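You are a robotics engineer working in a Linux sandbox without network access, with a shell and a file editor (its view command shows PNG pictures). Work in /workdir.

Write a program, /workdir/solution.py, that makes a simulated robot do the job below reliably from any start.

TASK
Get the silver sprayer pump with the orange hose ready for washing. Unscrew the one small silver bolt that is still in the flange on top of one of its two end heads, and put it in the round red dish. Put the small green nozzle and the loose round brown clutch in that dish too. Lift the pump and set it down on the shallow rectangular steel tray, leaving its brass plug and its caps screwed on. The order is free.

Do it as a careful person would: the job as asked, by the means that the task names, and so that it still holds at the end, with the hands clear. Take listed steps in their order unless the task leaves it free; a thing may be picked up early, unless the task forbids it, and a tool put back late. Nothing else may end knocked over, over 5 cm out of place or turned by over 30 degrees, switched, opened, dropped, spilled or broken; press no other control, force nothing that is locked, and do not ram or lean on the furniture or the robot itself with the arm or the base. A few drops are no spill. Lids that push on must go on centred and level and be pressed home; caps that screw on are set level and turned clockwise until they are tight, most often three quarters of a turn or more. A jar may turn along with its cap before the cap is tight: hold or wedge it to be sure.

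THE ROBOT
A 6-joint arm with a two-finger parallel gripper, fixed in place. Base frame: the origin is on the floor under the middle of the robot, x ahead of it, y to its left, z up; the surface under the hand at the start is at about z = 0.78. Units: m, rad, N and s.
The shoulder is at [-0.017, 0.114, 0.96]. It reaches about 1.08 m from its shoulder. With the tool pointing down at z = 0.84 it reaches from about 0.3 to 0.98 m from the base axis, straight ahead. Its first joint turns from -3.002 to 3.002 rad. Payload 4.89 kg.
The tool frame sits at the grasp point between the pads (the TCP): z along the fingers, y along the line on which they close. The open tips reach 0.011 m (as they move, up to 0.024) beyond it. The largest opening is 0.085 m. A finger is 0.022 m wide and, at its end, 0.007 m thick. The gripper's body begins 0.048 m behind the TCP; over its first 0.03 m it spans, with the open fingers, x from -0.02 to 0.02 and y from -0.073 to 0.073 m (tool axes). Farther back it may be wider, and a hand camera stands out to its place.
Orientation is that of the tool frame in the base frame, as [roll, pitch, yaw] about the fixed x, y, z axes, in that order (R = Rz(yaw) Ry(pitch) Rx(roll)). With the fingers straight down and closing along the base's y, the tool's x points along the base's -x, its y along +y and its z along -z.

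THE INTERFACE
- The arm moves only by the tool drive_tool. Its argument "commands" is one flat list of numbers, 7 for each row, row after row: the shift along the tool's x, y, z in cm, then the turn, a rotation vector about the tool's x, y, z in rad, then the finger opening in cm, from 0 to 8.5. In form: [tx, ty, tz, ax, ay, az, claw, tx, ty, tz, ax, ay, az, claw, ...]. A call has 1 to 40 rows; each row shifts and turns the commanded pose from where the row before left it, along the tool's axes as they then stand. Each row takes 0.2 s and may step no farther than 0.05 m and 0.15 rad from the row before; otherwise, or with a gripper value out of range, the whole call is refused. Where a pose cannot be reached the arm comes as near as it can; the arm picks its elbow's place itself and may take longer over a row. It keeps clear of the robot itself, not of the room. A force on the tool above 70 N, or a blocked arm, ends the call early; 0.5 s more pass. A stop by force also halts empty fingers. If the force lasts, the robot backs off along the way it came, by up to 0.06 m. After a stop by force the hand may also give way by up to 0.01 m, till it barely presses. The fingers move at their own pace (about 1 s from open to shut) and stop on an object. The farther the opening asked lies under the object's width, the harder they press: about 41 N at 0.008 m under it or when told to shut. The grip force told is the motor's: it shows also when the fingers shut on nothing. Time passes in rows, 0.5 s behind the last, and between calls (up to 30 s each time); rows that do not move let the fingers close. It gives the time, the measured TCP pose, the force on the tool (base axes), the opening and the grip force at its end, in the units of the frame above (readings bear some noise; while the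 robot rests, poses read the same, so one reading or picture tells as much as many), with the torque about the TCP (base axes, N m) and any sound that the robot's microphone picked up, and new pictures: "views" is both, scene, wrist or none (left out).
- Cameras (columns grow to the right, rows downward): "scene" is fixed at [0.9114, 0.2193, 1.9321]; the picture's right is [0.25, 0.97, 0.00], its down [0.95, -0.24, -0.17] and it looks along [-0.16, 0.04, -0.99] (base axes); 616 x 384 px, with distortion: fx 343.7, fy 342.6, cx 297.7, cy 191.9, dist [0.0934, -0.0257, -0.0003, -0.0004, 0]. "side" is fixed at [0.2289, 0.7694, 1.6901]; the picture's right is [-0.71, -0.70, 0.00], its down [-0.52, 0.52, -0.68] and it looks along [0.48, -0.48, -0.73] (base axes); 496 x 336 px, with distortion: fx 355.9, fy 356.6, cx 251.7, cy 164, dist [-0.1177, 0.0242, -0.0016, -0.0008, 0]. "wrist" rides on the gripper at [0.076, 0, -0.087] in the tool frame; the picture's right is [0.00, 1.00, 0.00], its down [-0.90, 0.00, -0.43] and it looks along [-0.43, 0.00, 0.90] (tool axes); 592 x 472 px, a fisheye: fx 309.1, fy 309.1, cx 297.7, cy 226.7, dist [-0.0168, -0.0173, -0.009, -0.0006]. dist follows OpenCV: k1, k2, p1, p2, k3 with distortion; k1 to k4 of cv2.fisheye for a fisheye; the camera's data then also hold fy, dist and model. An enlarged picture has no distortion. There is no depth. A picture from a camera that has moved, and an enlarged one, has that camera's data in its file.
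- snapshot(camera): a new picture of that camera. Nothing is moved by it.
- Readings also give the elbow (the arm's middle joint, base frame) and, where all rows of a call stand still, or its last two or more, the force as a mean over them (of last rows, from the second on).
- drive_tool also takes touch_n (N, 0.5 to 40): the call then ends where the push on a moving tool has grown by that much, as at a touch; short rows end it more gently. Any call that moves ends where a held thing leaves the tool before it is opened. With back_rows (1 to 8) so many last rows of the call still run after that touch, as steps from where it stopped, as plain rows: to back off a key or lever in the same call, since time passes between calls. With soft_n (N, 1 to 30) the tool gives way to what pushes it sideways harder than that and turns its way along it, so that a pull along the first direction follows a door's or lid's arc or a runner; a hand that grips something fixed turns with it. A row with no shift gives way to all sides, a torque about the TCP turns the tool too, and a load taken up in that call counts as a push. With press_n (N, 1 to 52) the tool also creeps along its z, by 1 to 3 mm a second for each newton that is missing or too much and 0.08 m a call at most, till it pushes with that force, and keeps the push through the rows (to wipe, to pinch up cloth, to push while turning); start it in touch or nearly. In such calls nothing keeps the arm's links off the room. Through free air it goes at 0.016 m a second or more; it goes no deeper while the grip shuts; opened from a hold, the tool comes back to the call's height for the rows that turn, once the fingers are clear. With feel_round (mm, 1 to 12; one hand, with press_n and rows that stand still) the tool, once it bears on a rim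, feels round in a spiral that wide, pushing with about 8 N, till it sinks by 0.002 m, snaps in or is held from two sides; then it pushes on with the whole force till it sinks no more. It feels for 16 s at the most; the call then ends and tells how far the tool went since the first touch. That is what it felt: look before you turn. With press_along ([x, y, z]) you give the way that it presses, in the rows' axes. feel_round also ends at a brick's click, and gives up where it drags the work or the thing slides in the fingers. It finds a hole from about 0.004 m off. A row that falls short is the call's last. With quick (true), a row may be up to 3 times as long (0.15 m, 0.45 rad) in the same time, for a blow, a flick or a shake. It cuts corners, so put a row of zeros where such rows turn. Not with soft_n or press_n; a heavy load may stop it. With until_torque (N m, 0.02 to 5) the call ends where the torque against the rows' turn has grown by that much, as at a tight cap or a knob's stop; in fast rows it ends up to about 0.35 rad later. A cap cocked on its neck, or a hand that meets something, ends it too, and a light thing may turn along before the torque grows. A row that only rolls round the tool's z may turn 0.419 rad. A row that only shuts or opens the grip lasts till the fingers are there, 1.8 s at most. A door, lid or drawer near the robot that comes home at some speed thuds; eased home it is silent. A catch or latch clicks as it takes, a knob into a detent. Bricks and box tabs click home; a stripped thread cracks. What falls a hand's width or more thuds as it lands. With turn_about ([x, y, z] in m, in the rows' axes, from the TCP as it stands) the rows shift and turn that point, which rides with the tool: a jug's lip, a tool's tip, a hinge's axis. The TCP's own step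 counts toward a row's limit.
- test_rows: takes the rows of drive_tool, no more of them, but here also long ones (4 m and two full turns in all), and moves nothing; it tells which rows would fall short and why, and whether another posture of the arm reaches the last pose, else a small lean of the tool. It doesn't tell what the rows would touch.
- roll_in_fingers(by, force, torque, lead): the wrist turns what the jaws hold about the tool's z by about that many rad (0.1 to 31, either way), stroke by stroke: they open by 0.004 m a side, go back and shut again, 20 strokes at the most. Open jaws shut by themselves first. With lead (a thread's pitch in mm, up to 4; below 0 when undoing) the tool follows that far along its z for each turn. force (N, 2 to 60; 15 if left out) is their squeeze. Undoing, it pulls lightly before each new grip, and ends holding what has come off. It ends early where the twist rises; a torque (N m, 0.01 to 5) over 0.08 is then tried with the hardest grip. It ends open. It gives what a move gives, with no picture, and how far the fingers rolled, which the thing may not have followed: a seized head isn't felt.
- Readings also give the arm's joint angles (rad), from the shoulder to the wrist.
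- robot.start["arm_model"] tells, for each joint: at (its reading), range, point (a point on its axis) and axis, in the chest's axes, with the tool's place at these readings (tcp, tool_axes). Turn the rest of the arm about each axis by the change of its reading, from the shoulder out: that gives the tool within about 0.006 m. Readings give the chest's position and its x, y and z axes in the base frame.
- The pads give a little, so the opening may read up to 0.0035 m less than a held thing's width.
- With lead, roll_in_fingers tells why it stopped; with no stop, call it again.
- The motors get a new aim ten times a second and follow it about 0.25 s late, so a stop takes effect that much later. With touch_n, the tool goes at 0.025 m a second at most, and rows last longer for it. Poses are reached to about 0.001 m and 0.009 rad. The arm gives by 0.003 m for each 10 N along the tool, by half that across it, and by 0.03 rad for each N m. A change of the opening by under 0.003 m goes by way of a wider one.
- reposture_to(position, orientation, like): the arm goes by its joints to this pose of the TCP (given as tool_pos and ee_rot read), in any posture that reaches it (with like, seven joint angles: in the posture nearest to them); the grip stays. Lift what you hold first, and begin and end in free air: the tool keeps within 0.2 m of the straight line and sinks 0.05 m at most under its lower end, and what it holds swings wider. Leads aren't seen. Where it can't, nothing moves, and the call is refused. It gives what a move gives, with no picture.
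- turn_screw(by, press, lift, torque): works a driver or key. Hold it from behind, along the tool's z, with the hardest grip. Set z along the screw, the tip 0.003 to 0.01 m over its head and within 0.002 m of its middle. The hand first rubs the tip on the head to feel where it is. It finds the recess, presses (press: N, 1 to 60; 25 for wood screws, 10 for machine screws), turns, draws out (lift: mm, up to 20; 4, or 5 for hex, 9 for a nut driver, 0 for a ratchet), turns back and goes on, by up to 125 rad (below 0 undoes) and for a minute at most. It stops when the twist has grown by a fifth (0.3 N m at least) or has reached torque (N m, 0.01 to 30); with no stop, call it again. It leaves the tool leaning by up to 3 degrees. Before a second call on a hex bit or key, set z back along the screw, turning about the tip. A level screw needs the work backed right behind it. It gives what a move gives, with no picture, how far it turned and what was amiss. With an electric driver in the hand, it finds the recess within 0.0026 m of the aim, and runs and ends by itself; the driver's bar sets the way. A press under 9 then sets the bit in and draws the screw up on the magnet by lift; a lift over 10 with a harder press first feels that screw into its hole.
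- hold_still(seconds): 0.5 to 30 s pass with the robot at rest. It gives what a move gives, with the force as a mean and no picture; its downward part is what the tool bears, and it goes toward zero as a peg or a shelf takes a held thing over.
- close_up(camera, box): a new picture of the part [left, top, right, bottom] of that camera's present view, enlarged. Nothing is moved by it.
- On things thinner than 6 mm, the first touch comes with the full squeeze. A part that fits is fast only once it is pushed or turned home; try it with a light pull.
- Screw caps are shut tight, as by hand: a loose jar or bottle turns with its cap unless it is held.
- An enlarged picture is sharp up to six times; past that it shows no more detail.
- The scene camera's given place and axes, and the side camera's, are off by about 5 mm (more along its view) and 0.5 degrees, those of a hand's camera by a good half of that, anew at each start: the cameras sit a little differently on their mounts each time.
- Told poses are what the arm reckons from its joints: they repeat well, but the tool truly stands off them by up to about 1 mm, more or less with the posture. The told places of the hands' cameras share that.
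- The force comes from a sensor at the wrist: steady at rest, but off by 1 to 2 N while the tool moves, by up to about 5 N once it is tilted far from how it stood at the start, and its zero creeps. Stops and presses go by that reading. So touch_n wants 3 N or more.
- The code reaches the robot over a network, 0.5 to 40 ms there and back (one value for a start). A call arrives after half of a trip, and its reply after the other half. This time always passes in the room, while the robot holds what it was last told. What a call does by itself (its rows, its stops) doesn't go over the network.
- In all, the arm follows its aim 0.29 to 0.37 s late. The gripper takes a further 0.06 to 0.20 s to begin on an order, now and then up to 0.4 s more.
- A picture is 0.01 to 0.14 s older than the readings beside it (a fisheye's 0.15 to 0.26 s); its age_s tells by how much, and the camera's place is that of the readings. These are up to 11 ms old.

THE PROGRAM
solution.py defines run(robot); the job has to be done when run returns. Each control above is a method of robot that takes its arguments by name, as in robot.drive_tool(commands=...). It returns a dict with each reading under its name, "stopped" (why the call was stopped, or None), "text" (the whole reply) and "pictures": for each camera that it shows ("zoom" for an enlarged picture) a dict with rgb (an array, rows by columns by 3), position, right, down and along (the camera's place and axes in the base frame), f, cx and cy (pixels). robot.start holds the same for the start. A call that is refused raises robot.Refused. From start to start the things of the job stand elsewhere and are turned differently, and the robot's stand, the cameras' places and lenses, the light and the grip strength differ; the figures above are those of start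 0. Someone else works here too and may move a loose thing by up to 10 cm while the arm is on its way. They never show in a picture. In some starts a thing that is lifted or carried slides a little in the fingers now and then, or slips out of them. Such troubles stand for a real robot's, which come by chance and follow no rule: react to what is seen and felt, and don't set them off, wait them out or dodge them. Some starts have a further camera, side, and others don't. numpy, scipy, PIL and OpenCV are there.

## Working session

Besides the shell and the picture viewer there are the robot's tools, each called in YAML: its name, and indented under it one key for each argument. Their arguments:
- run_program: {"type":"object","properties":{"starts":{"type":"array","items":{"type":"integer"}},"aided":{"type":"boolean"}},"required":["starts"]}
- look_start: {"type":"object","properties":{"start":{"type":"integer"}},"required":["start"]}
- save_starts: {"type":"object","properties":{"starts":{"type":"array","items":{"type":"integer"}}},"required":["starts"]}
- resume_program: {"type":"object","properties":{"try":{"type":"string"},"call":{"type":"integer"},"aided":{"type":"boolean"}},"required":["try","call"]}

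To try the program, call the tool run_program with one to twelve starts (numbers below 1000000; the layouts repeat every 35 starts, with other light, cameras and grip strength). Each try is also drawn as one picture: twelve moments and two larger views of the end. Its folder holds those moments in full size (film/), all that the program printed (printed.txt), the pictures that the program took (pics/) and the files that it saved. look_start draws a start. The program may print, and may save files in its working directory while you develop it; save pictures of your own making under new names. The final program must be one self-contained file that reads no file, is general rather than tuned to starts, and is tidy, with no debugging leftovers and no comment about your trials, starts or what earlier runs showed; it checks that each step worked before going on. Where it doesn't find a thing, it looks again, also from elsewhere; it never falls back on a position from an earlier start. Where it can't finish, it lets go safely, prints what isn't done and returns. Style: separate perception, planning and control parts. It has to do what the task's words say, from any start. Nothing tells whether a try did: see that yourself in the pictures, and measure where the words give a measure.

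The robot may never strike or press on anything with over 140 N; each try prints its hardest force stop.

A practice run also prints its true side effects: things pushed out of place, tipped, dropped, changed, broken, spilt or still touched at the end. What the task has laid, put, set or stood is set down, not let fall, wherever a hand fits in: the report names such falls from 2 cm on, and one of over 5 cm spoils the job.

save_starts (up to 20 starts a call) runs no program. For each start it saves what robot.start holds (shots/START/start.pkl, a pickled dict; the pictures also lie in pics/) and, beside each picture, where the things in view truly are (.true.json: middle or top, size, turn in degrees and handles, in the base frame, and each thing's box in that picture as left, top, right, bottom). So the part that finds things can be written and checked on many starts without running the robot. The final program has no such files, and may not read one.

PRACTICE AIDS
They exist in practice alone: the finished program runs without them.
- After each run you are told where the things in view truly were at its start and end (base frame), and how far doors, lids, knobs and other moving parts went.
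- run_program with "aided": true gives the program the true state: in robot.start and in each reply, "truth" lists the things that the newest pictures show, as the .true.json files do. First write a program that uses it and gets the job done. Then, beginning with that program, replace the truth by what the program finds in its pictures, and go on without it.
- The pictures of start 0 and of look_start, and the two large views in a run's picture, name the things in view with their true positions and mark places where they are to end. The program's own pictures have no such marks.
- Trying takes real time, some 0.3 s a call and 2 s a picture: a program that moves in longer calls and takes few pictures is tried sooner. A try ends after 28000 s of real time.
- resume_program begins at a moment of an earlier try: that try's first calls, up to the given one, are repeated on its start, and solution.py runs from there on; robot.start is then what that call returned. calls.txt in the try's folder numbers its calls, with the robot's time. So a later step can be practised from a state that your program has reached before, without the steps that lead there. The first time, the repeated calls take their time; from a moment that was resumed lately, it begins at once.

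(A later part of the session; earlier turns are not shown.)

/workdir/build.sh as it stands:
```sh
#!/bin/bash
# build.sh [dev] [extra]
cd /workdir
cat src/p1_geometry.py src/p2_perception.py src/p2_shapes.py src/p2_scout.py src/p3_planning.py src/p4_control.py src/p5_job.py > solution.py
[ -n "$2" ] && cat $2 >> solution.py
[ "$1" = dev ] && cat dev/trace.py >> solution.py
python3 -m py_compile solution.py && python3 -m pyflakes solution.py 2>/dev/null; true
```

```bash
cd /workdir && cat src/p1_geometry.py src/p2_perception.py
```

```text
"""Get the sprayer pump ready for washing.

The loose clutch, the green nozzle and the bolt from the pump's flange go into the red dish,
then the pump is set down in the steel tray. Units are m, rad, N and s, in the base frame.
"""
from contextlib import suppress
from dataclasses import astuple, dataclass, replace
from functools import cached_property, lru_cache
from itertools import pairwise, takewhile

import cv2
import numpy as np
from scipy.ndimage import maximum_filter1d
from scipy.optimize import differential_evolution, least_squares
from scipy.spatial.transform import Rotation

MM = 0.001
BENCH = 0.78
SHOULDER = np.array([0.06, 0.0, 0.96])
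UP = np.array([0.0, 0.0, 1.0])


class Trouble(Exception):
    """A step did not go as planned."""


class Slipped(Trouble):
    def __init__(self):
        super().__init__("what the fingers held has slipped out")


# ======================================================================================
# Geometry
# ======================================================================================

def heading(angle):
    """The level unit vector at this angle from the base's x axis."""
    return np.array([np.cos(angle), np.sin(angle), 0.0])


def bearing(vector):
    return float(np.arctan2(vector[1], vector[0]))


def wrap(angle, period=2 * np.pi):
    return (angle + period / 2) % period - period / 2


def apart(a, b):
    """The level distance between points."""
    return np.linalg.norm(np.asarray(a)[..., :2] - np.asarray(b)[..., :2], axis=-1)


def at_height(point, z):
    return np.array([point[0], point[1], z])


def turned(points, angle):
    return np.asarray(points, float) @ Rotation.from_euler("z", angle).as_matrix().T


def attitude(yaw, lean, roll):
    return Rotation.from_euler("ZYX", np.transpose([yaw, -lean, roll])).as_matrix()


def angles_of(matrix, near):
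    """The yaw, lean and roll of an attitude, with the yaw counted close to a given one."""
    yaw, pitch, roll = Rotation.from_matrix(matrix).as_euler("ZYX")
    return near + wrap(yaw - near), -pitch, roll


POINTING_DOWN = np.diag([-1.0, 1.0, -1.0])


@dataclass(frozen=True)
class Pose:
    """A pose of the tool. At yaw 0 the camera is on the robot's side and the fingers close
    along y; a positive lean tips the fingers away from the camera's side."""
    pos: np.ndarray
    yaw: float = 0.0
    lean: float = 0.0
    roll: float = 0.0

    @property
    def rotation(self):
        return attitude(self.yaw, self.lean, self.roll) @ POINTING_DOWN

    def point(self, in_tool):
        return self.pos + np.asarray(in_tool, float) @ self.rotation.T

    def moved(self, shift):
        return replace(self, pos=self.pos + shift)

    def at(self, z):
        return replace(self, pos=at_height(self.pos, z))

    def toward(self, other, part):
        return Pose(*(mine + part * (theirs - mine) for mine, theirs in zip(astuple(self), astuple(other))))

    @staticmethod
    def placing(in_tool, point, yaw, lean=0.0):
        """The pose that brings a point riding with the tool to a point in the room."""
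        return Pose(point - Pose(np.zeros(3), yaw, lean).point(in_tool), yaw, lean)


@dataclass(frozen=True)
class Place:
    """Where a thing is: its origin, its turn about the vertical, any tilt, and how well it matched."""
    pos: np.ndarray
    angle: float = 0.0
    lean: float = 0.0
    roll: float = 0.0
    score: float = 0.0

    @property
    def rotation(self):
        return attitude(self.angle, self.lean, self.roll)

    @property
    def tilt(self):
        return np.hypot(self.lean, self.roll)

    def point(self, own):
        return self.pos + np.asarray(own, float) @ self.rotation.T

    def own(self, point):
        return (np.asarray(point) - self.pos) @ self.rotation

    def at(self, z):
        return replace(self, pos=at_height(self.pos, z))

    def carrying(self, pose, other, period=2 * np.pi):
        """Where a pose that rides with the thing comes to when the thing is at another place."""
        other = replace(other, angle=self.angle + wrap(other.angle - self.angle, period))
        axes = other.rotation @ self.rotation.T @ pose.rotation
        return Pose(other.point(self.own(pose.pos)), *angles_of(axes @ POINTING_DOWN, pose.yaw + other.angle - self.angle))

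    def carried(self, start, end):
        """Where the thing comes to when the hand takes it from one pose to another."""
        turn = end.rotation @ start.rotation.T
        return Place(end.pos + turn @ (self.pos - start.pos), *angles_of(turn @ self.rotation, self.angle + end.yaw - start.yaw))
# ======================================================================================
# Perception
# ======================================================================================

class View:
    """A picture together with its camera."""

    def __init__(self, picture, shift=(0, 0, 0), twist=(0, 0, 0), balance=None):
        self.rgb = np.ascontiguousarray(picture["rgb"])
        self.position = np.array(picture["position"]) + shift
        self.axes = Rotation.from_rotvec(twist).apply([picture[axis] for axis in ("right", "down", "along")])
        self.focal = np.array([picture["f"], picture.get("fy") or picture["f"]])
        self.centre = np.array([picture["cx"], picture["cy"]])
        self.fisheye = picture.get("model") == "fisheye"
        self.radial = list(picture.get("dist", ()))[:4 if self.fisheye else 2]
        if balance is None:
            colours = self.rgb[::4, ::4].reshape(-1, 3).astype(np.float32)
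            grey = np.median(colours[(colours.max(1) > 60) & (colours.max(1) < 250)], axis=0)
            balance = grey.mean() / grey
        self.balance = balance

    def project(self, points):
        """The pixels of points; those far outside the lens's field get (-1000, -1000)."""
        local = (np.asarray(points) - self.position) @ self.axes.T
        off_axis = np.linalg.norm(local[..., :2], axis=-1, keepdims=True) + 1e-9
        angle = np.arctan2(off_axis, local[..., 2:])
        spread = angle if self.fisheye else np.tan(np.minimum(angle, 1.0))
        spread = spread * np.polyval([*self.radial[::-1], 1.0], spread ** 2)
        pixels = self.centre + self.focal * local[..., :2] / off_axis * spread
        return np.where(angle < 1.0, pixels, -1000.0)

    def grain(self, point):
        """The size of one pixel at a point."""
        return np.linalg.norm(point - self.position) / self.focal[0]

    def passes(self, target, point):
        """How far from a point, on its level, the line of sight to a target passes."""
        sight = target - self.position
        return apart(self.position + sight * (point[2] - self.position[2]) / sight[2], point)


class Plan:
    """What a view shows, redrawn as a square plan of one level. Cell [i, j] lies i steps
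    along x and j steps along y from the corner."""

    def __init__(self, view, centre, cells, step, blur=0.0):
        offsets = step * np.arange(-cells, cells + 1)
        self.points = centre + np.stack(np.meshgrid(offsets, offsets, 0.0, indexing="ij"), -1)[:, :, 0]
        pixels = view.project(self.points).astype(np.float32)
        self.seen = np.all((pixels >= 1) & (pixels <= np.array(view.rgb.shape[1::-1]) - 2), axis=-1)
        grain = view.grain(centre)
        source = cv2.GaussianBlur(view.rgb, (0, 0), max(0.3, 0.35 * step / grain))
        self.rgb = cv2.remap(source, pixels, None, cv2.INTER_LINEAR, borderMode=cv2.BORDER_REPLICATE)
        self.rgb = (self.rgb * view.balance).astype(np.float32)
        self.blur = max(0.7, 0.6 * grain / step, blur / step)
        self.step = step
        self.layers = {}

    def layer(self, name):
        """How strongly each cell shows a colour (by name) or an edge (by its direction's number)."""
        if name not in self.layers:
            self.layers[name] = np.where(self.seen, self.work_out(name), 0).astype(np.float32)
        return self.layers[name]

    def share(self, name, points):
        """The mean of a layer at these points."""
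        cells = np.rint((np.asarray(points) - self.points[0, 0])[:, :2] / self.step).astype(int)
        return float(self.layer(name)[tuple(np.clip(cells, 0, len(self.points) - 1).T)].mean())

    def work_out(self, name):
        if name == "busy":
            return ramp(np.abs(self.edges), 0.3, 0.7)
        if name == "clutter":
            tint = np.log(self.rgb + 8) - np.log(self.rgb + 8).mean(axis=-1, keepdims=True)
            return np.maximum(self.layer("busy"), ramp(np.linalg.norm(tint, axis=-1), 0.25, 0.35))
        if name == "near clutter":
            dense = ramp(cv2.GaussianBlur(self.layer("clutter"), (0, 0), 12 * MM / self.step), 0.2, 0.35)
            return cv2.GaussianBlur(dense, (0, 0), 40 * MM / self.step)
        if not isinstance(name, str):
            twice = 2 * np.pi * name / DIRECTIONS
            return np.cos(twice) * self.edges.real + np.sin(twice) * self.edges.imag
        red, green, blue = np.moveaxis(self.rgb + 8, -1, 0)
        if name == "red":
            return ramp(1 - green / red, 0.3, 0.5) * ramp((green - blue) / (red - np.minimum(blue, red - 1)), 0.3, 0.15)
        if name == "orange":
            return ramp(1 - blue / red, 0.3, 0.5) * ramp((green - blue) / (red - np.minimum(blue, red - 1)), 0.15, 0.3)
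        if name == "green":
            return ramp(1 - red / green, 0.2, 0.45) * ramp(1 - blue / green, 0.1, 0.25)
        if name == "warm":
            return ramp(1 - blue / red, 0.03, 0.2)
        shade = np.log(red + green + blue)
        span, full = {"light": (8 * MM, 0.4), "ridge": (2 * MM, 0.12)}[name]
        return np.clip((shade - cv2.GaussianBlur(shade, (0, 0), span / self.step)) / full, -1, 1)

    @cached_property
    def edges(self):
        return edge_field(self.rgb, self.blur)


def edge_field(rgb, blur):
    """Edges as complex numbers: twice the direction across them, with a strength of up to one."""
    shade = cv2.GaussianBlur(np.log(rgb.astype(np.float32) + 20), (0, 0), blur)
    slope = (np.gradient(shade, axis=0) + 1j * np.gradient(shade, axis=1)) * 3 * blur
    energy = np.mean(np.abs(slope) ** 2, axis=-1).astype(np.float32)
    size = 2 * int(round(1.5 * blur)) + 1
    return np.mean(slope ** 2, axis=-1) / (cv2.dilate(energy, np.ones((size, size))) + 0.1 ** 2)


def ramp(value, zero, one):
    return np.clip((value - zero) / (one - zero), 0, 1)


DIRECTIONS = 16


@dataclass(frozen=True)
class Stroke:
    """Points of a thing, all at one height, where a layer should be high (or, with a
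    negative weight, low). Edge points also have the direction across their edge."""
    layer: str
    points: np.ndarray
    across: np.ndarray
    weight: float


def line(layer, height, corners, count, weight=1.0):
    """Points spread evenly along a line through corners; lengths are in mm."""
    corners = np.array(corners, float) @ [1, 1j]
    sides = np.diff(corners)
    ends = np.concatenate([[0], np.cumsum(np.abs(sides))])
    stations = (np.arange(count) + 0.5) / count * ends[-1]
    points = np.interp(stations, ends, corners)
    across = np.angle(sides[np.searchsorted(ends, stations) - 1]) + np.pi / 2
    return Stroke(layer, MM * np.column_stack([points.real, points.imag, np.full(count, height)]), across, weight)


def ring(layer, height, centre, radius, count, weight=1.0, arc=(0, 360)):
    angles = np.radians(np.linspace(*arc, 2 * count + 1))[1::2]
    points = np.array(centre) + radius * np.column_stack([np.cos(angles), np.sin(angles)])
    return Stroke(layer, MM * np.column_stack([points, np.full(count, height)]), angles, weight)


def box(left, right, low, high):
    return [(left, low), (right, low), (right, high), (left, high), (left, low)]


@dataclass(frozen=True)
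class Shape:
    """What a thing looks like from above. It is matched on grids from coarse to fine, at each of
    some heights above a guess, and counts as found with a score of at least sure."""
    name: str
    strokes: list
    coarse: float
    fine: float
    period: float = 2 * np.pi
    sure: float = 0.5
    heights: tuple = (0.0,)

    @cached_property
    def radius(self):
        return max(apart(stroke.points, (0, 0)).max() for stroke in self.strokes)

    @cached_property
    def middle(self):
        points = np.vstack([stroke.points for stroke in self.strokes])
        return (points.min(axis=0) + points.max(axis=0)) / 2


def match(views, shape, guess, reach, swing, step, count=1):
    """The best places for a shape within reach and swing of a guess, on a grid of this step."""
    cells, margin = int(np.ceil(reach / step)), int(shape.radius / step) + 2
    plans = {z: [Plan(view, guess.pos + z * UP, cells + margin, step, 1.5 * shape.fine) for view in views]
             for z in {stroke.points[0, 2] for stroke in shape.strokes}}

    @lru_cache(maxsize=None)
    def layer(z, name):
        return np.mean([plan.layer(name) for plan in plans[z]], axis=0)

    swing = min(swing, shape.period / 2)
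    angles = guess.angle + np.linspace(-swing, swing, 2 * int(np.ceil(swing * shape.radius / step / 1.5)) + 1)
    size = 2 * cells + 1
    best, best_angle = np.full((size, size), -np.inf, np.float32), np.zeros((size, size))
    for angle in angles:
        total = np.zeros((size, size), np.float32)
        for stroke in shape.strokes:
            z = stroke.points[0, 2]
            corners = margin + np.rint(turned(stroke.points, angle)[:, :2] / step).astype(int)
            directions = np.rint((stroke.across + angle) / np.pi * DIRECTIONS).astype(int) % DIRECTIONS
            part = np.zeros_like(total)
            for (i, j), direction in zip(corners.tolist(), directions.tolist()):
                part += layer(z, direction if stroke.layer == "edge" else stroke.layer)[i:i + size, j:j + size]
            total += part * np.float32(stroke.weight / len(corners))
        best_angle[total > best] = angle
        best = np.maximum(best, total)
    best /= sum(stroke.weight for stroke in shape.strokes if stroke.weight > 0)
    places = []
    for _ in range(count):
        i, j = np.unravel_index(np.argmax(best), best.shape)
        places.append(Place(guess.pos + step * np.array([i - cells, j - cells, 0]), best_angle[i, j],
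                            score=float(best[i, j])))
        best[max(0, i - margin):i + margin, max(0, j - margin):j + margin] = -np.inf
    return places


def refine(views, shape, place):
    """Sharpens a coarse match. The score is that of the first finer grid."""
    step, scores = shape.coarse, []
    while step > shape.fine:
        reach, step = (1.5 if scores else 2.5) * step, max(step / 2.5, shape.fine)
        place, = match(views, shape, place, reach, reach / shape.radius, step)
        scores.append(place.score)
    return replace(place, score=scores[0])


def locate(views, shape, guess, reach, swing=np.pi):
    """The best match near a guess, however poor, in one view or in a list of them."""
    views = views if isinstance(views, list) else [views]
    best, second = match(views, shape, guess, reach, swing, shape.coarse, count=2)
    places = [best, second] if second.score > 0.6 * best.score else [best]
    return max((refine(views, shape, place) for place in places), key=lambda place: place.score)


def fit_in_space(views, shape, guess, reach, swing, blur):
    """The place and tilt, within reach and swing of a guess, at which a shape's edges agree best with some views."""
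    strokes = [stroke for stroke in shape.strokes if stroke.layer == "edge"]
    points = np.vstack([stroke.points for stroke in strokes])
    along = np.array([heading(across + np.pi / 2) for stroke in strokes for across in stroke.across])
    weights = np.concatenate([np.full(len(stroke.points), stroke.weight / len(stroke.points)) for stroke in strokes])
    pivot = np.average(points, axis=0, weights=weights)
    dashes, centre = np.stack([points, points + MM * along]) - pivot, guess.point(pivot)
    angles = np.array([guess.angle, guess.lean, guess.roll])
    fields = [edge_field(view.rgb, max(0.7, blur / view.grain(centre))) for view in views]
    fields = [np.dstack([field.real, field.imag]).astype(np.float32) for field in fields]

    def mismatch(changes):
        axes = attitude(*(angles[:, None] + changes[3:]))
        placed = centre + changes[:3].T[:, None] + dashes[:, None] @ axes.transpose(0, 2, 1)
        agreement = []
        for view, field in zip(views, fields):
            start, end = view.project(placed).astype(np.float32)
            edges = cv2.remap(field, start, None, cv2.INTER_LINEAR) @ [1, 1j]
            agreement.append(-(edges * np.exp(-2j * np.angle((end - start) @ [1j, 1]))).real)
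        return -np.average(np.mean(agreement, axis=0), axis=-1, weights=weights)

    best = differential_evolution(mismatch, [(-reach, reach)] * 3 + [(-swing, swing)] * 3, popsize=20, maxiter=80,
                                  tol=0, mutation=(0.3, 0.8), recombination=0.9, seed=0, polish=False,
                                  vectorized=True, updating="deferred")
    angles += best.x[3:]
    return Place(centre + best.x[:3] - attitude(*angles) @ pivot, *angles, score=-best.fun)


def candidates(view, shape):
    """Likely places of a thing within the arm's reach in an overview, best first."""
    middle = view.position + view.axes[2] * (BENCH - view.position[2]) / view.axes[2, 2]
    middle = at_height((middle + view.position) / 2, BENCH)
    if view.grain(middle) > shape.coarse:
        return []
    places = match([view], shape, Place(middle), min(0.65, 0.8 * (view.position[2] - BENCH)), np.pi, shape.coarse, 3)
    places = sorted((refine([view], shape, place) for place in places), key=lambda place: -place.score)
    return [place for place in places if place.score > 0.7 * shape.sure and 0.3 < apart(place.pos, SHOULDER) < 1.2]


def fit_mount(sightings, pump, mount):
    """The hand camera's shift and twist on its mount, and the pump's place, that best explain
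    where the pump's ports were seen. A sighting is (tool axes, view, place seen, port)."""
    def misses(values):
        place = Place(pump.pos + (*values[:2], 0), pump.angle + values[2])
        errors = [(mount + values[3:]) / np.repeat([2.5 * MM, 0.005], 3)]
        for axes, view, seen, port in sightings:
            ray = Rotation.from_rotvec(axes @ values[6:]).apply(seen.pos + PORT_HEIGHT * UP - view.position)
            eye, target = view.position + axes @ values[3:6], place.point(port) + PORT_HEIGHT * UP
            errors.append((eye + ray * (target[2] - eye[2]) / ray[2] - target)[:2] / (0.2 * MM))
        return np.concatenate(errors)

    values = least_squares(misses, np.zeros(9), x_scale=1 * MM).x
    return mount + values[3:], Place(pump.pos + (*values[:2], 0), pump.angle + values[2], score=pump.score)


def stripe(view, spanner):
    """How much darker the middle of the spanner's shaft is than its ends. Only one face has a stripe."""
    def shade(*spans):
        points = spanner.point([(x, 0, 4.5 * MM) for span in spans for x in MM * np.arange(*span)])
        pixels = view.project(points).astype(np.float32)[None]
        return np.log(np.median(cv2.remap(view.rgb, pixels, None, cv2.INTER_LINEAR).sum(axis=-1)) + 30)

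    return shade((-16, -6), (-116, -111)) - shade((-100, -25))


def difference(before, after, slack, discount=0.0):
    """How far each cell of a plan differs from all within slack cells in an earlier one, whatever
    the exposure. With a discount, changes count for less where there was much to be seen."""
    was, now = np.log(before.rgb + 20), np.log(after.rgb + 20)
    now -= np.median(now - was, axis=(0, 1))
    near = np.ones((2 * slack + 1,) * 2)
    low, high = cv2.erode(was, near), cv2.dilate(was, near)
    beyond = np.maximum(now - high, low - now).max(axis=-1) - discount * (high - low).max(axis=-1)
    return cv2.GaussianBlur((beyond * (before.seen & after.seen)).clip(0), (0, 0), 2.5)


def area_changed(before, after):
    """The area in which two plans of the dish's floor differ."""
    inside = apart(after.points, after.points.mean(axis=(0, 1))) < 66 * MM
    return np.sum(difference(before, after, 1)[inside] > 0.19) * after.step ** 2


def newcomers(before, after, centre):
    """The middles of small patches that differ between two views from one pose, clearest first."""
    old, new = (Plan(view, centre + 5 * MM * UP, 200, 1 * MM) for view in (before, after))
    change = difference(old, new, 3, 0.3) * (apart(new.points, centre) < 0.2)
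    count, labels = cv2.connectedComponents((change > 0.08).astype(np.uint8))
    patches = sorted((labels == label for label in range(1, count)), key=lambda patch: -change[patch].max())
    return [at_height(np.average(new.points[patch], axis=0, weights=change[patch]), BENCH)
            for patch in patches if 10 < patch.sum() < 900]
```

```bash
cd /workdir && cat src/p2_shapes.py src/p2_scout.py
```

```text
# What the things look like from above, in mm; heights count from the bench.

def both_ways(*strokes):
    """The strokes and their copies turned by half a turn."""
    return [*strokes, *(replace(stroke, points=turned(stroke.points, np.pi), across=stroke.across + np.pi)
                        for stroke in strokes)]


def hexagon(across_flats):
    angles = np.radians(np.arange(30, 391, 60))
    return across_flats / np.sqrt(3) * np.column_stack([np.cos(angles), np.sin(angles)])


PORT_HEIGHT, BOLT_TOP, HOLE_SPACING = 80 * MM, 81.7 * MM, 20.7 * MM

PORT = Shape("port", [
    ring("edge", 77.4, (0, 0), 10.4, 48, 2),
    ring("edge", 83.7, (0, 0), 5.8, 32),
    ring("edge", 83.7, (0, 0), 3.4, 24),
], coarse=0.6 * MM, fine=0.1 * MM, period=0.0, sure=0.35)

HEX_HEAD = Shape("bolt head", [line("edge", 81.6, hexagon(9.7), 60)],
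                 coarse=0.25 * MM, fine=0.1 * MM, period=np.pi / 3)

EMPTY_HOLE = Shape("empty hole", [ring("edge", 77.1, (0, 0), 2.8, 24)],
                   coarse=0.25 * MM, fine=0.1 * MM, period=0.0)

CLUTCH = Shape("clutch", both_ways(
    ring("edge", 11, (0, 0), 25, 16, 1.5, arc=(33, 153)),
    ring("edge", 11, (16, 0), 3.6, 10),
    line("edge", 11, [(20, 11.5), (13, 11.3), (5, 9), (-4, 9), (-7, 7), (-9, 2), (-9, -2), (-12, -6), (-16, -7.2)], 16, 1.5),
    ring("light", 11, (0, 0), 20, 8, 1.5, arc=(50, 140)),
    line("light", 11, [(-18, -9), (-10, -7.5), (-7, -4), (-6, 5)], 6, -1),
    ring("light", 11, (16, 0), 1, 2, -0.5),
    ring("busy", 11, (0, 0), 19, 8, -1.5, arc=(45, 150)),
), coarse=2 * MM, fine=0.4 * MM, period=np.pi, sure=0.62)

NOZZLE = Shape("nozzle", [
    line("green", 6, [(-7, 0), (7, 0)], 8),
    line("green", 6, [(2, -2.5), (7, -2.5), (7, 2.5), (2, 2.5)], 8),
    line("green", 6, box(-13, 13, -8, 8), 24, -3),
    line("edge", 6, [(0, -3), (-9, -3), (-9, 3), (0, 3)], 12, 0.5),
    line("edge", 6, [(0, -4.6), (9, -4.6), (9, 4.6), (0, 4.6)], 12, 0.5),
], coarse=2 * MM, fine=0.3 * MM)

DISH_RIM = 28 * MM
DISH = Shape("dish", [
    ring("red", 28, (0, 0), 76, 48, 2),
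    ring("red", 28, (0, 0), 95, 48, -2),
    ring("red", 12, (0, 0), 52, 32),
    ring("edge", 28, (0, 0), 80, 64, 2),
    ring("edge", 28, (0, 0), 75.5, 48),
    ring("edge", 12, (0, 0), 60.5, 48),
], coarse=4 * MM, fine=1 * MM, period=0.0, sure=0.45)

TRAY_RIM = Shape("tray", both_ways(
    line("edge", 22, [(-86, 67), (86, 67)], 40, 1.4),
    line("edge", 22, [(94, -59), (94, 59)], 28),
    line("edge", 2, [(-80, 61), (80, 61), (88, 53), (88, -53)], 40, 0.8),
    line("ridge", 22, [(-86, 67), (86, 67), (94, 59), (94, -59), (86, -67)], 70, 2.5),
), coarse=4 * MM, fine=0.5 * MM, period=np.pi, sure=0.26)

TRAY = replace(TRAY_RIM, sure=0.36, strokes=[
    *TRAY_RIM.strokes, line("busy", 2, [*box(-65, 65, -38, 38), (-30, 0), (65, 0)], 40, -14)])

# The pump's x points away from its clutch drum; its origin is midway between the two ports.
PORTS = MM * np.array([[0, -121.1, 0], [0, 121.1, 0]])
PUMP = Shape("pump", [
    line("edge", 77, [(10, -37), (-37, -37)], 10, 0.7),
    line("edge", 77, [(10, 37), (-37, 37)], 10, 0.7),
    line("edge", 79, box(-27, -1, -26, 26), 24, 1.5),
    line("edge", 79, [(-40, -63.5), (-53, -63.5), (-75.3, -37), (-75.3, 22), (-67.7, 44), (-40, 44), (-40, -63.5)], 44, 3),
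    line("edge", 82, box(-62.6, -51.6, -21, 15.5), 20),
    line("edge", 88.5, [(-124, -40), (-124, 40)], 12),
    line("edge", 88.5, [(-115.5, -40), (-115.5, 40)], 12),
    line("edge", 77, [(32.5, -32), (32.5, 32)], 10, 0.7),
    line("edge", 88.5, hexagon(25) + (18, 0), 18, 0.7),
    ring("edge", 77, (0, -121.1), 10.4, 14),
    ring("edge", 77, (0, 121.1), 10.4, 14),
    line("orange", 40, [(-71, -98), (-56, -110), (-36, -117)], 10),
    ring("orange", 50, (-99, -80), 7, 8, 0.5),
    ring("warm", 88.5, (18, 0), 6, 6, 0.5),
], coarse=4 * MM, fine=0.6 * MM, sure=0.35)

# A pump that rests on something is nearer to the camera, and matches less well.
TILTED_PUMP = replace(PUMP, heights=tuple(MM * np.arange(0, 25, 6)), sure=0.2)

# The spanner's origin is the middle of its open jaw, which faces along x. In the hand only
# the jaw shows, and the pads fix its direction.
JAW = Shape("jaw", [
    ring("edge", 6, (0, 0), 11.2, 18, 2, arc=(45, 315)),
    line("edge", 6, [(9, 5.3), (-2, 5.3), (-4.3, 0), (-2, -5.3), (9, -5.3)], 12, 2),
    ring("light", 6, (0, 0), 8, 8, 2, arc=(60, 300)),
    line("light", 6, [(0, 0), (10, 0)], 4, -1),
    ring("light", 6, (0, 0), 15, 8, -1, arc=(-130, 130)),
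], coarse=1 * MM, fine=0.3 * MM, period=0.0, sure=0.25)

SPANNER = Shape("10 mm spanner", [
    *JAW.strokes,
    line("edge", 4, [(-13, 3.9), (-100, 3.9)], 16),
    line("edge", 4, [(-13, -3.9), (-100, -3.9)], 16),
], coarse=2 * MM, fine=0.3 * MM, sure=0.66)

# After a fall the spanner may stand on its edge. This shape's origin is the middle of the shaft.
SPANNER_EDGE = Shape("spanner's edge", both_ways(
    line("ridge", 13, [(0, 0), (70, 0)], 16, 2),
    line("edge", 12, [(-55, 2.3), (55, 2.3)], 22),
    line("light", 15, [(60, 0), (72, 0)], 4, 0.5),
    line("ridge", 12, [(82, 0), (100, 0)], 6, -1),
    line("busy", 8, [(-50, 16), (50, 16)], 16, -0.7),
), coarse=2 * MM, fine=0.5 * MM, period=np.pi, sure=0.6)

# A bolt that has fallen may lie or stand any way up, so it is little more than a lump on plain ground.
FALLEN_BOLT = Shape("bolt", [
    ring("edge", 6, (0, 0), 6, 24, 2),
    ring("warm", 6, (0, 0), 3.5, 8),
    ring("busy", 5, (0, 0), 2.5, 8),
    ring("busy", 5, (0, 0), 5.5, 16, 2),
    ring("busy", 5, (0, 0), 12, 24, -1.5),
], coarse=1 * MM, fine=0.5 * MM, period=0.0, sure=0.25)


class Scout:
    """Takes pictures, finds things in them and remembers where it saw them last."""

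    def __init__(self, robot, arm):
        self.robot, self.arm = robot, arm
        self.balance = View(robot.start["pictures"]["wrist"]).balance
        self.bench = Plan(View(robot.start["pictures"]["scene"]), at_height((0.7, 0.2), BENCH), 160, 4 * MM)
        self.mount = np.zeros(6)
        self.known = {}
        self.album = []

    def hand_view(self, picture):
        return View(picture, self.arm.axes @ self.mount[:3], self.arm.axes @ self.mount[3:], self.balance)

    def look(self):
        return self.hand_view(self.robot.snapshot(camera="wrist")["pictures"]["wrist"])

    def enlarge(self, view, point, radius):
        """The surroundings of a point in the present view, enlarged if that is worth while."""
        half, size = max(49, radius / view.grain(point)), np.array(view.rgb.shape[1::-1])
        if half > 0.35 * size.min():
            return view
        middle = np.clip(view.project(point), half, size - half)
        corners = [int(value) for value in (*(middle - half), *(middle + half))]
        return self.hand_view(self.robot.close_up(camera="wrist", box=corners)["pictures"]["zoom"])

    def measure(self, view, shape, guess, reach=8 * MM, swing=0.3):
        """The exact place of a thing that should be close to a guess."""
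        radius = shape.radius - apart(shape.middle, (0, 0)) + reach + 10 * MM
        close = self.enlarge(view, guess.point(shape.middle), radius)
        return max((locate(close, shape, guess.at(guess.pos[2] + height), reach, swing) for height in shape.heights),
                   key=lambda place: place.score)

    def inspect(self, shape, guess, turn):
        """Looks from above for a thing that may have been moved a little way from a guess."""
        for _ in range(3):
            self.arm.travel(viewpoint(guess.point(shape.middle), turn))
            view = self.look()
            place = locate(view, shape, guess, SHOVE)
            if apart(place.pos, guess.pos) < 0.05 or place.score < 0.6 * shape.sure:
                break
            guess = place
        return view, self.measure(view, shape, place)

    def guesses(self, shape):
        """Places to look at, each with the turn of the hand to look from."""
        if shape.name in self.known:
            yield from ((self.known[shape.name], turn) for turn in ALL_ROUND)
        for pose in SURVEY:
            overview = View(self.robot.snapshot(camera="scene")["pictures"]["scene"])
            yield from ((guess, 0.0) for guess in candidates(overview, shape)[:1])
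            self.arm.travel(pose)
            yield from ((guess, 0.0) for guess in candidates(self.look(), shape))

    def find(self, shape):
        """A view of a thing from above, and its place."""
        for guess, turn in self.guesses(shape):
            view, place = self.inspect(shape, guess.at(BENCH), turn)
            if place.score >= shape.sure:
                self.known[shape.name] = place
                return view, place
        raise Trouble(f"the {shape.name} is nowhere to be seen")

    def memorise(self, start, end):
        """Takes pictures along a way, against which anything that falls there will show up."""
        self.album = []
        for part, turn in ((0, 0.0), (0.5, 0.0), (1, 0.0), (1, 2.3), (0.5, 2.3), (0, 2.3)):
            spot = at_height(start + part * (end - start), BENCH)
            self.arm.travel(viewpoint(spot, turn), WIDEST)
            self.album.append((spot, turn, self.look()))

    def fresh_lumps(self, shape, elsewhere):
        """Where a small thing was last seen, then what is new since those pictures, away from some spheres."""
        last = self.known[shape.name]
        if last.score >= shape.sure:
            yield last
        for spot, turn, before in sorted(self.album, key=lambda entry: apart(entry[0], last.pos) + 0.03 * entry[1]):
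            self.arm.travel(viewpoint(spot, turn), WIDEST)
            view = self.look()
            lumps = [self.measure(view, shape, Place(guess), 5 * MM) for guess in newcomers(before, view, spot)[:4]
                     if apart(guess, last.pos) < 0.25
                     and all(view.passes(guess, centre) > radius for centre, radius in elsewhere)]
            yield from (lump for lump in lumps if lump.score >= shape.sure)

    def find_fallen(self, shape, elsewhere):
        """A view from above of a small thing that has fallen, and its place."""
        for guess in self.fresh_lumps(shape, elsewhere):
            self.arm.travel(viewpoint(guess.pos), WIDEST)
            view = self.look()
            place = self.measure(view, shape, guess)
            if place.score >= shape.sure:
                self.known[shape.name] = place
                return view, place
        raise Trouble(f"the {shape.name} is nowhere to be seen")

    def dish(self):
        """The dish's place and a plan of its floor."""
        view, dish = self.find(DISH)
        return dish, Plan(view, dish.pos + 6 * MM * UP, 80, 1 * MM)

    def look_all_round(self, point):
        views = []
        for turn in ALL_ROUND:
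            self.arm.travel(viewpoint(point, turn), WIDEST)
            views.append(self.look())
        return views

    def spanner_on_edge(self):
        """A view and the place of a fallen spanner if it stands on its edge, or else nothing."""
        last = self.known[SPANNER.name]
        views = self.look_all_round(last.pos)
        edge, flat = (locate(views, shape, last, SHOVE) for shape in (SPANNER_EDGE, SPANNER))
        return (views[0], edge) if edge.score > max(flat.score, SPANNER_EDGE.sure) else None

    def size_up_pump(self):
        """Views of the pump from three sides, and its place and tilt."""
        pump = self.find(TILTED_PUMP)[1]
        views = self.look_all_round(pump.point(PUMP.middle * (1, 1, 0.5)))
        pump = fit_in_space(views, PUMP, pump, 20 * MM, 0.3, 2 * MM)
        if pump.score < TILTED_PUMP.sure:
            del self.known[PUMP.name]
            raise Trouble("the views of the pump do not agree")
        self.known[PUMP.name] = pump
        return views, pump

    def sight_port(self, view, pump, port):
        close = self.enlarge(view, pump.point(port) + PORT_HEIGHT * UP, 35 * MM)
        seen = locate(close, PORT, Place(pump.point(port)), 10 * MM)
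        if seen.score < PORT.sure:
            raise Trouble("a port of the pump is not where it was expected")
        return self.arm.axes, close, seen, port

    def study_flanges(self):
        """The pump's place and that of its bolt, whose x points away from the port beside it and
        whose score is below zero if all four holes look empty.
        Seeing that port from opposite sides also tells how the camera sits on its mount."""
        pump = self.find(PUMP)[1]
        self.arm.travel(viewpoint(pump.pos + PORT_HEIGHT * UP, pump.angle - bearing(pump.pos - SHOULDER)))
        view = self.look()
        sightings, holes = [self.sight_port(view, pump, port) for port in PORTS], []
        for _, close, seen, port in sightings:
            for side in (1, -1):
                hole = Place(seen.pos + side * HOLE_SPACING * heading(pump.angle))
                filled = locate(close, HEX_HEAD, hole, 4 * MM).score - locate(close, EMPTY_HOLE, hole, 2 * MM).score
                holes.append((filled, side, port))
        filled, side, port = max(holes, key=lambda hole: hole[0])
        for turn in (np.pi / 2, -np.pi / 2):
            spot = at_height(pump.point(port), BENCH + 0.16)
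            self.arm.travel(Pose(spot, natural(pump.angle + turn, spot)), WIDEST)
            sightings.append(self.sight_port(self.look(), pump, port))
        self.mount, pump = fit_mount(sightings, pump, self.mount)
        self.known[PUMP.name] = pump
        bolt = Place(pump.point(port + (side * HOLE_SPACING, 0, 0)), pump.angle + np.arccos(side), score=filled)
        return pump, replace(bolt, angle=natural(bolt.angle, bolt.pos))

    def flats(self, bolt):
        """The direction in which one flat of the bolt's head faces, as seen from here."""
        return self.measure(self.look(), HEX_HEAD, bolt, 2 * MM, np.pi).angle

    def look_at_flats(self, bolt):
        self.arm.travel(Pose(bolt.pos + 0.15 * UP, natural(bolt.angle - np.pi / 2, bolt.pos)), 0.05)
        return self.flats(bolt)
```

```bash
cd /workdir && cp -r src src_054 && ./build.sh && awk 'length>120{print FILENAME": "FNR": "length": "$0}' src/*.py; python3 - <<'E'
import ast,re,collections
src=open('/workdir/solution.py').read(); t=ast.parse(src)
names=collections.Counter(re.findall(r'[A-Za-z_]\w*',src))
defs=set()
for n in ast.walk(t):
    if isinstance(n,(ast.FunctionDef,ast.ClassDef)): defs.add(n.name)
    if isinstance(n,ast.Name) and isinstance(n.ctx,ast.Store): defs.add(n.id)
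    if isinstance(n,ast.Attribute) and isinstance(n.ctx,ast.Store): defs.add(n.attr)
    if isinstance(n,ast.alias): defs.add(n.asname or n.name)
print('once',[d for d in defs if names[d]<2])
# unused locals / args
for f in ast.walk(t):
    if isinstance(f,ast.FunctionDef):
        loads={n.id for n in ast.walk(f) if isinstance(n,ast.Name) and isinstance(n.ctx,ast.Load)}
        st={n.id for n in ast.walk(f) if isinstance(n,ast.Name) and isinstance(n.ctx,ast.Store)}|{a.arg for a in f.args.args}
        u=st-loads-{'_','self'}
        if u: print(f.name,u)
# functions without docstring and long
for f in ast.walk(t):
    if isinstance(f,ast.FunctionDef) and not ast.get_docstring(f) and f.end_lineno-f.lineno>7: print('nodoc',f.name,f.end_lineno-f.lineno)
E
python3 --version; which pyflakes flake8 pycodestyle
```

```text
src/p1_geometry.py: 136: 123:         return Pose(other.point(self.own(pose.pos)), *angles_of(axes @ POINTING_DOWN, pose.yaw + other.angle - self.angle))
src/p1_geometry.py: 141: 129:         return Place(end.pos + turn @ (self.pos - start.pos), *angles_of(turn @ self.rotation, self.angle + end.yaw - start.yaw))
src/p2_shapes.py: 33: 125:     line("edge", 11, [(20, 11.5), (13, 11.3), (5, 9), (-4, 9), (-7, 7), (-9, 2), (-9, -2), (-12, -6), (-16, -7.2)], 16, 1.5),
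src/p2_shapes.py: 74: 123:     line("edge", 79, [(-40, -63.5), (-53, -63.5), (-75.3, -37), (-75.3, 22), (-67.7, 44), (-40, 44), (-40, -63.5)], 44, 3),
src/p3_planning.py: 233: 122:                    for first, last in pairwise([start, *way, dish.pos])) + 0.1 * ramp(apart(way[1], SHOULDER), 0.87, 0.97)
src/p5_job.py: 79: 121:             laid = np.reshape([(*(dish.pos + spot)[:2], radius, BENCH + 0.02) for spot, radius in self.in_dish], (-1, 4))
once ['run']
nodoc run 16
nodoc __init__ 12
nodoc __init__ 11
nodoc work_out 23
nodoc mismatch 8
nodoc move 9
nodoc __init__ 10
nodoc put_in_dish 10
nodoc lay_in_dish 11
nodoc take_bolt_out 8
nodoc loosen_with_spanner 13
nodoc lay_spanner_back 11
Python 3.13.15which: no pyflakes in (/usr/local/sbin:/usr/local/bin:/usr/sbin:/usr/bin:/sbin:/bin)
which: no flake8 in (/usr/local/sbin:/usr/local/bin:/usr/sbin:/usr/bin:/sbin:/bin)
which: no pycodestyle in (/usr/local/sbin:/usr/local/bin:/usr/sbin:/usr/bin:/sbin:/bin)
```

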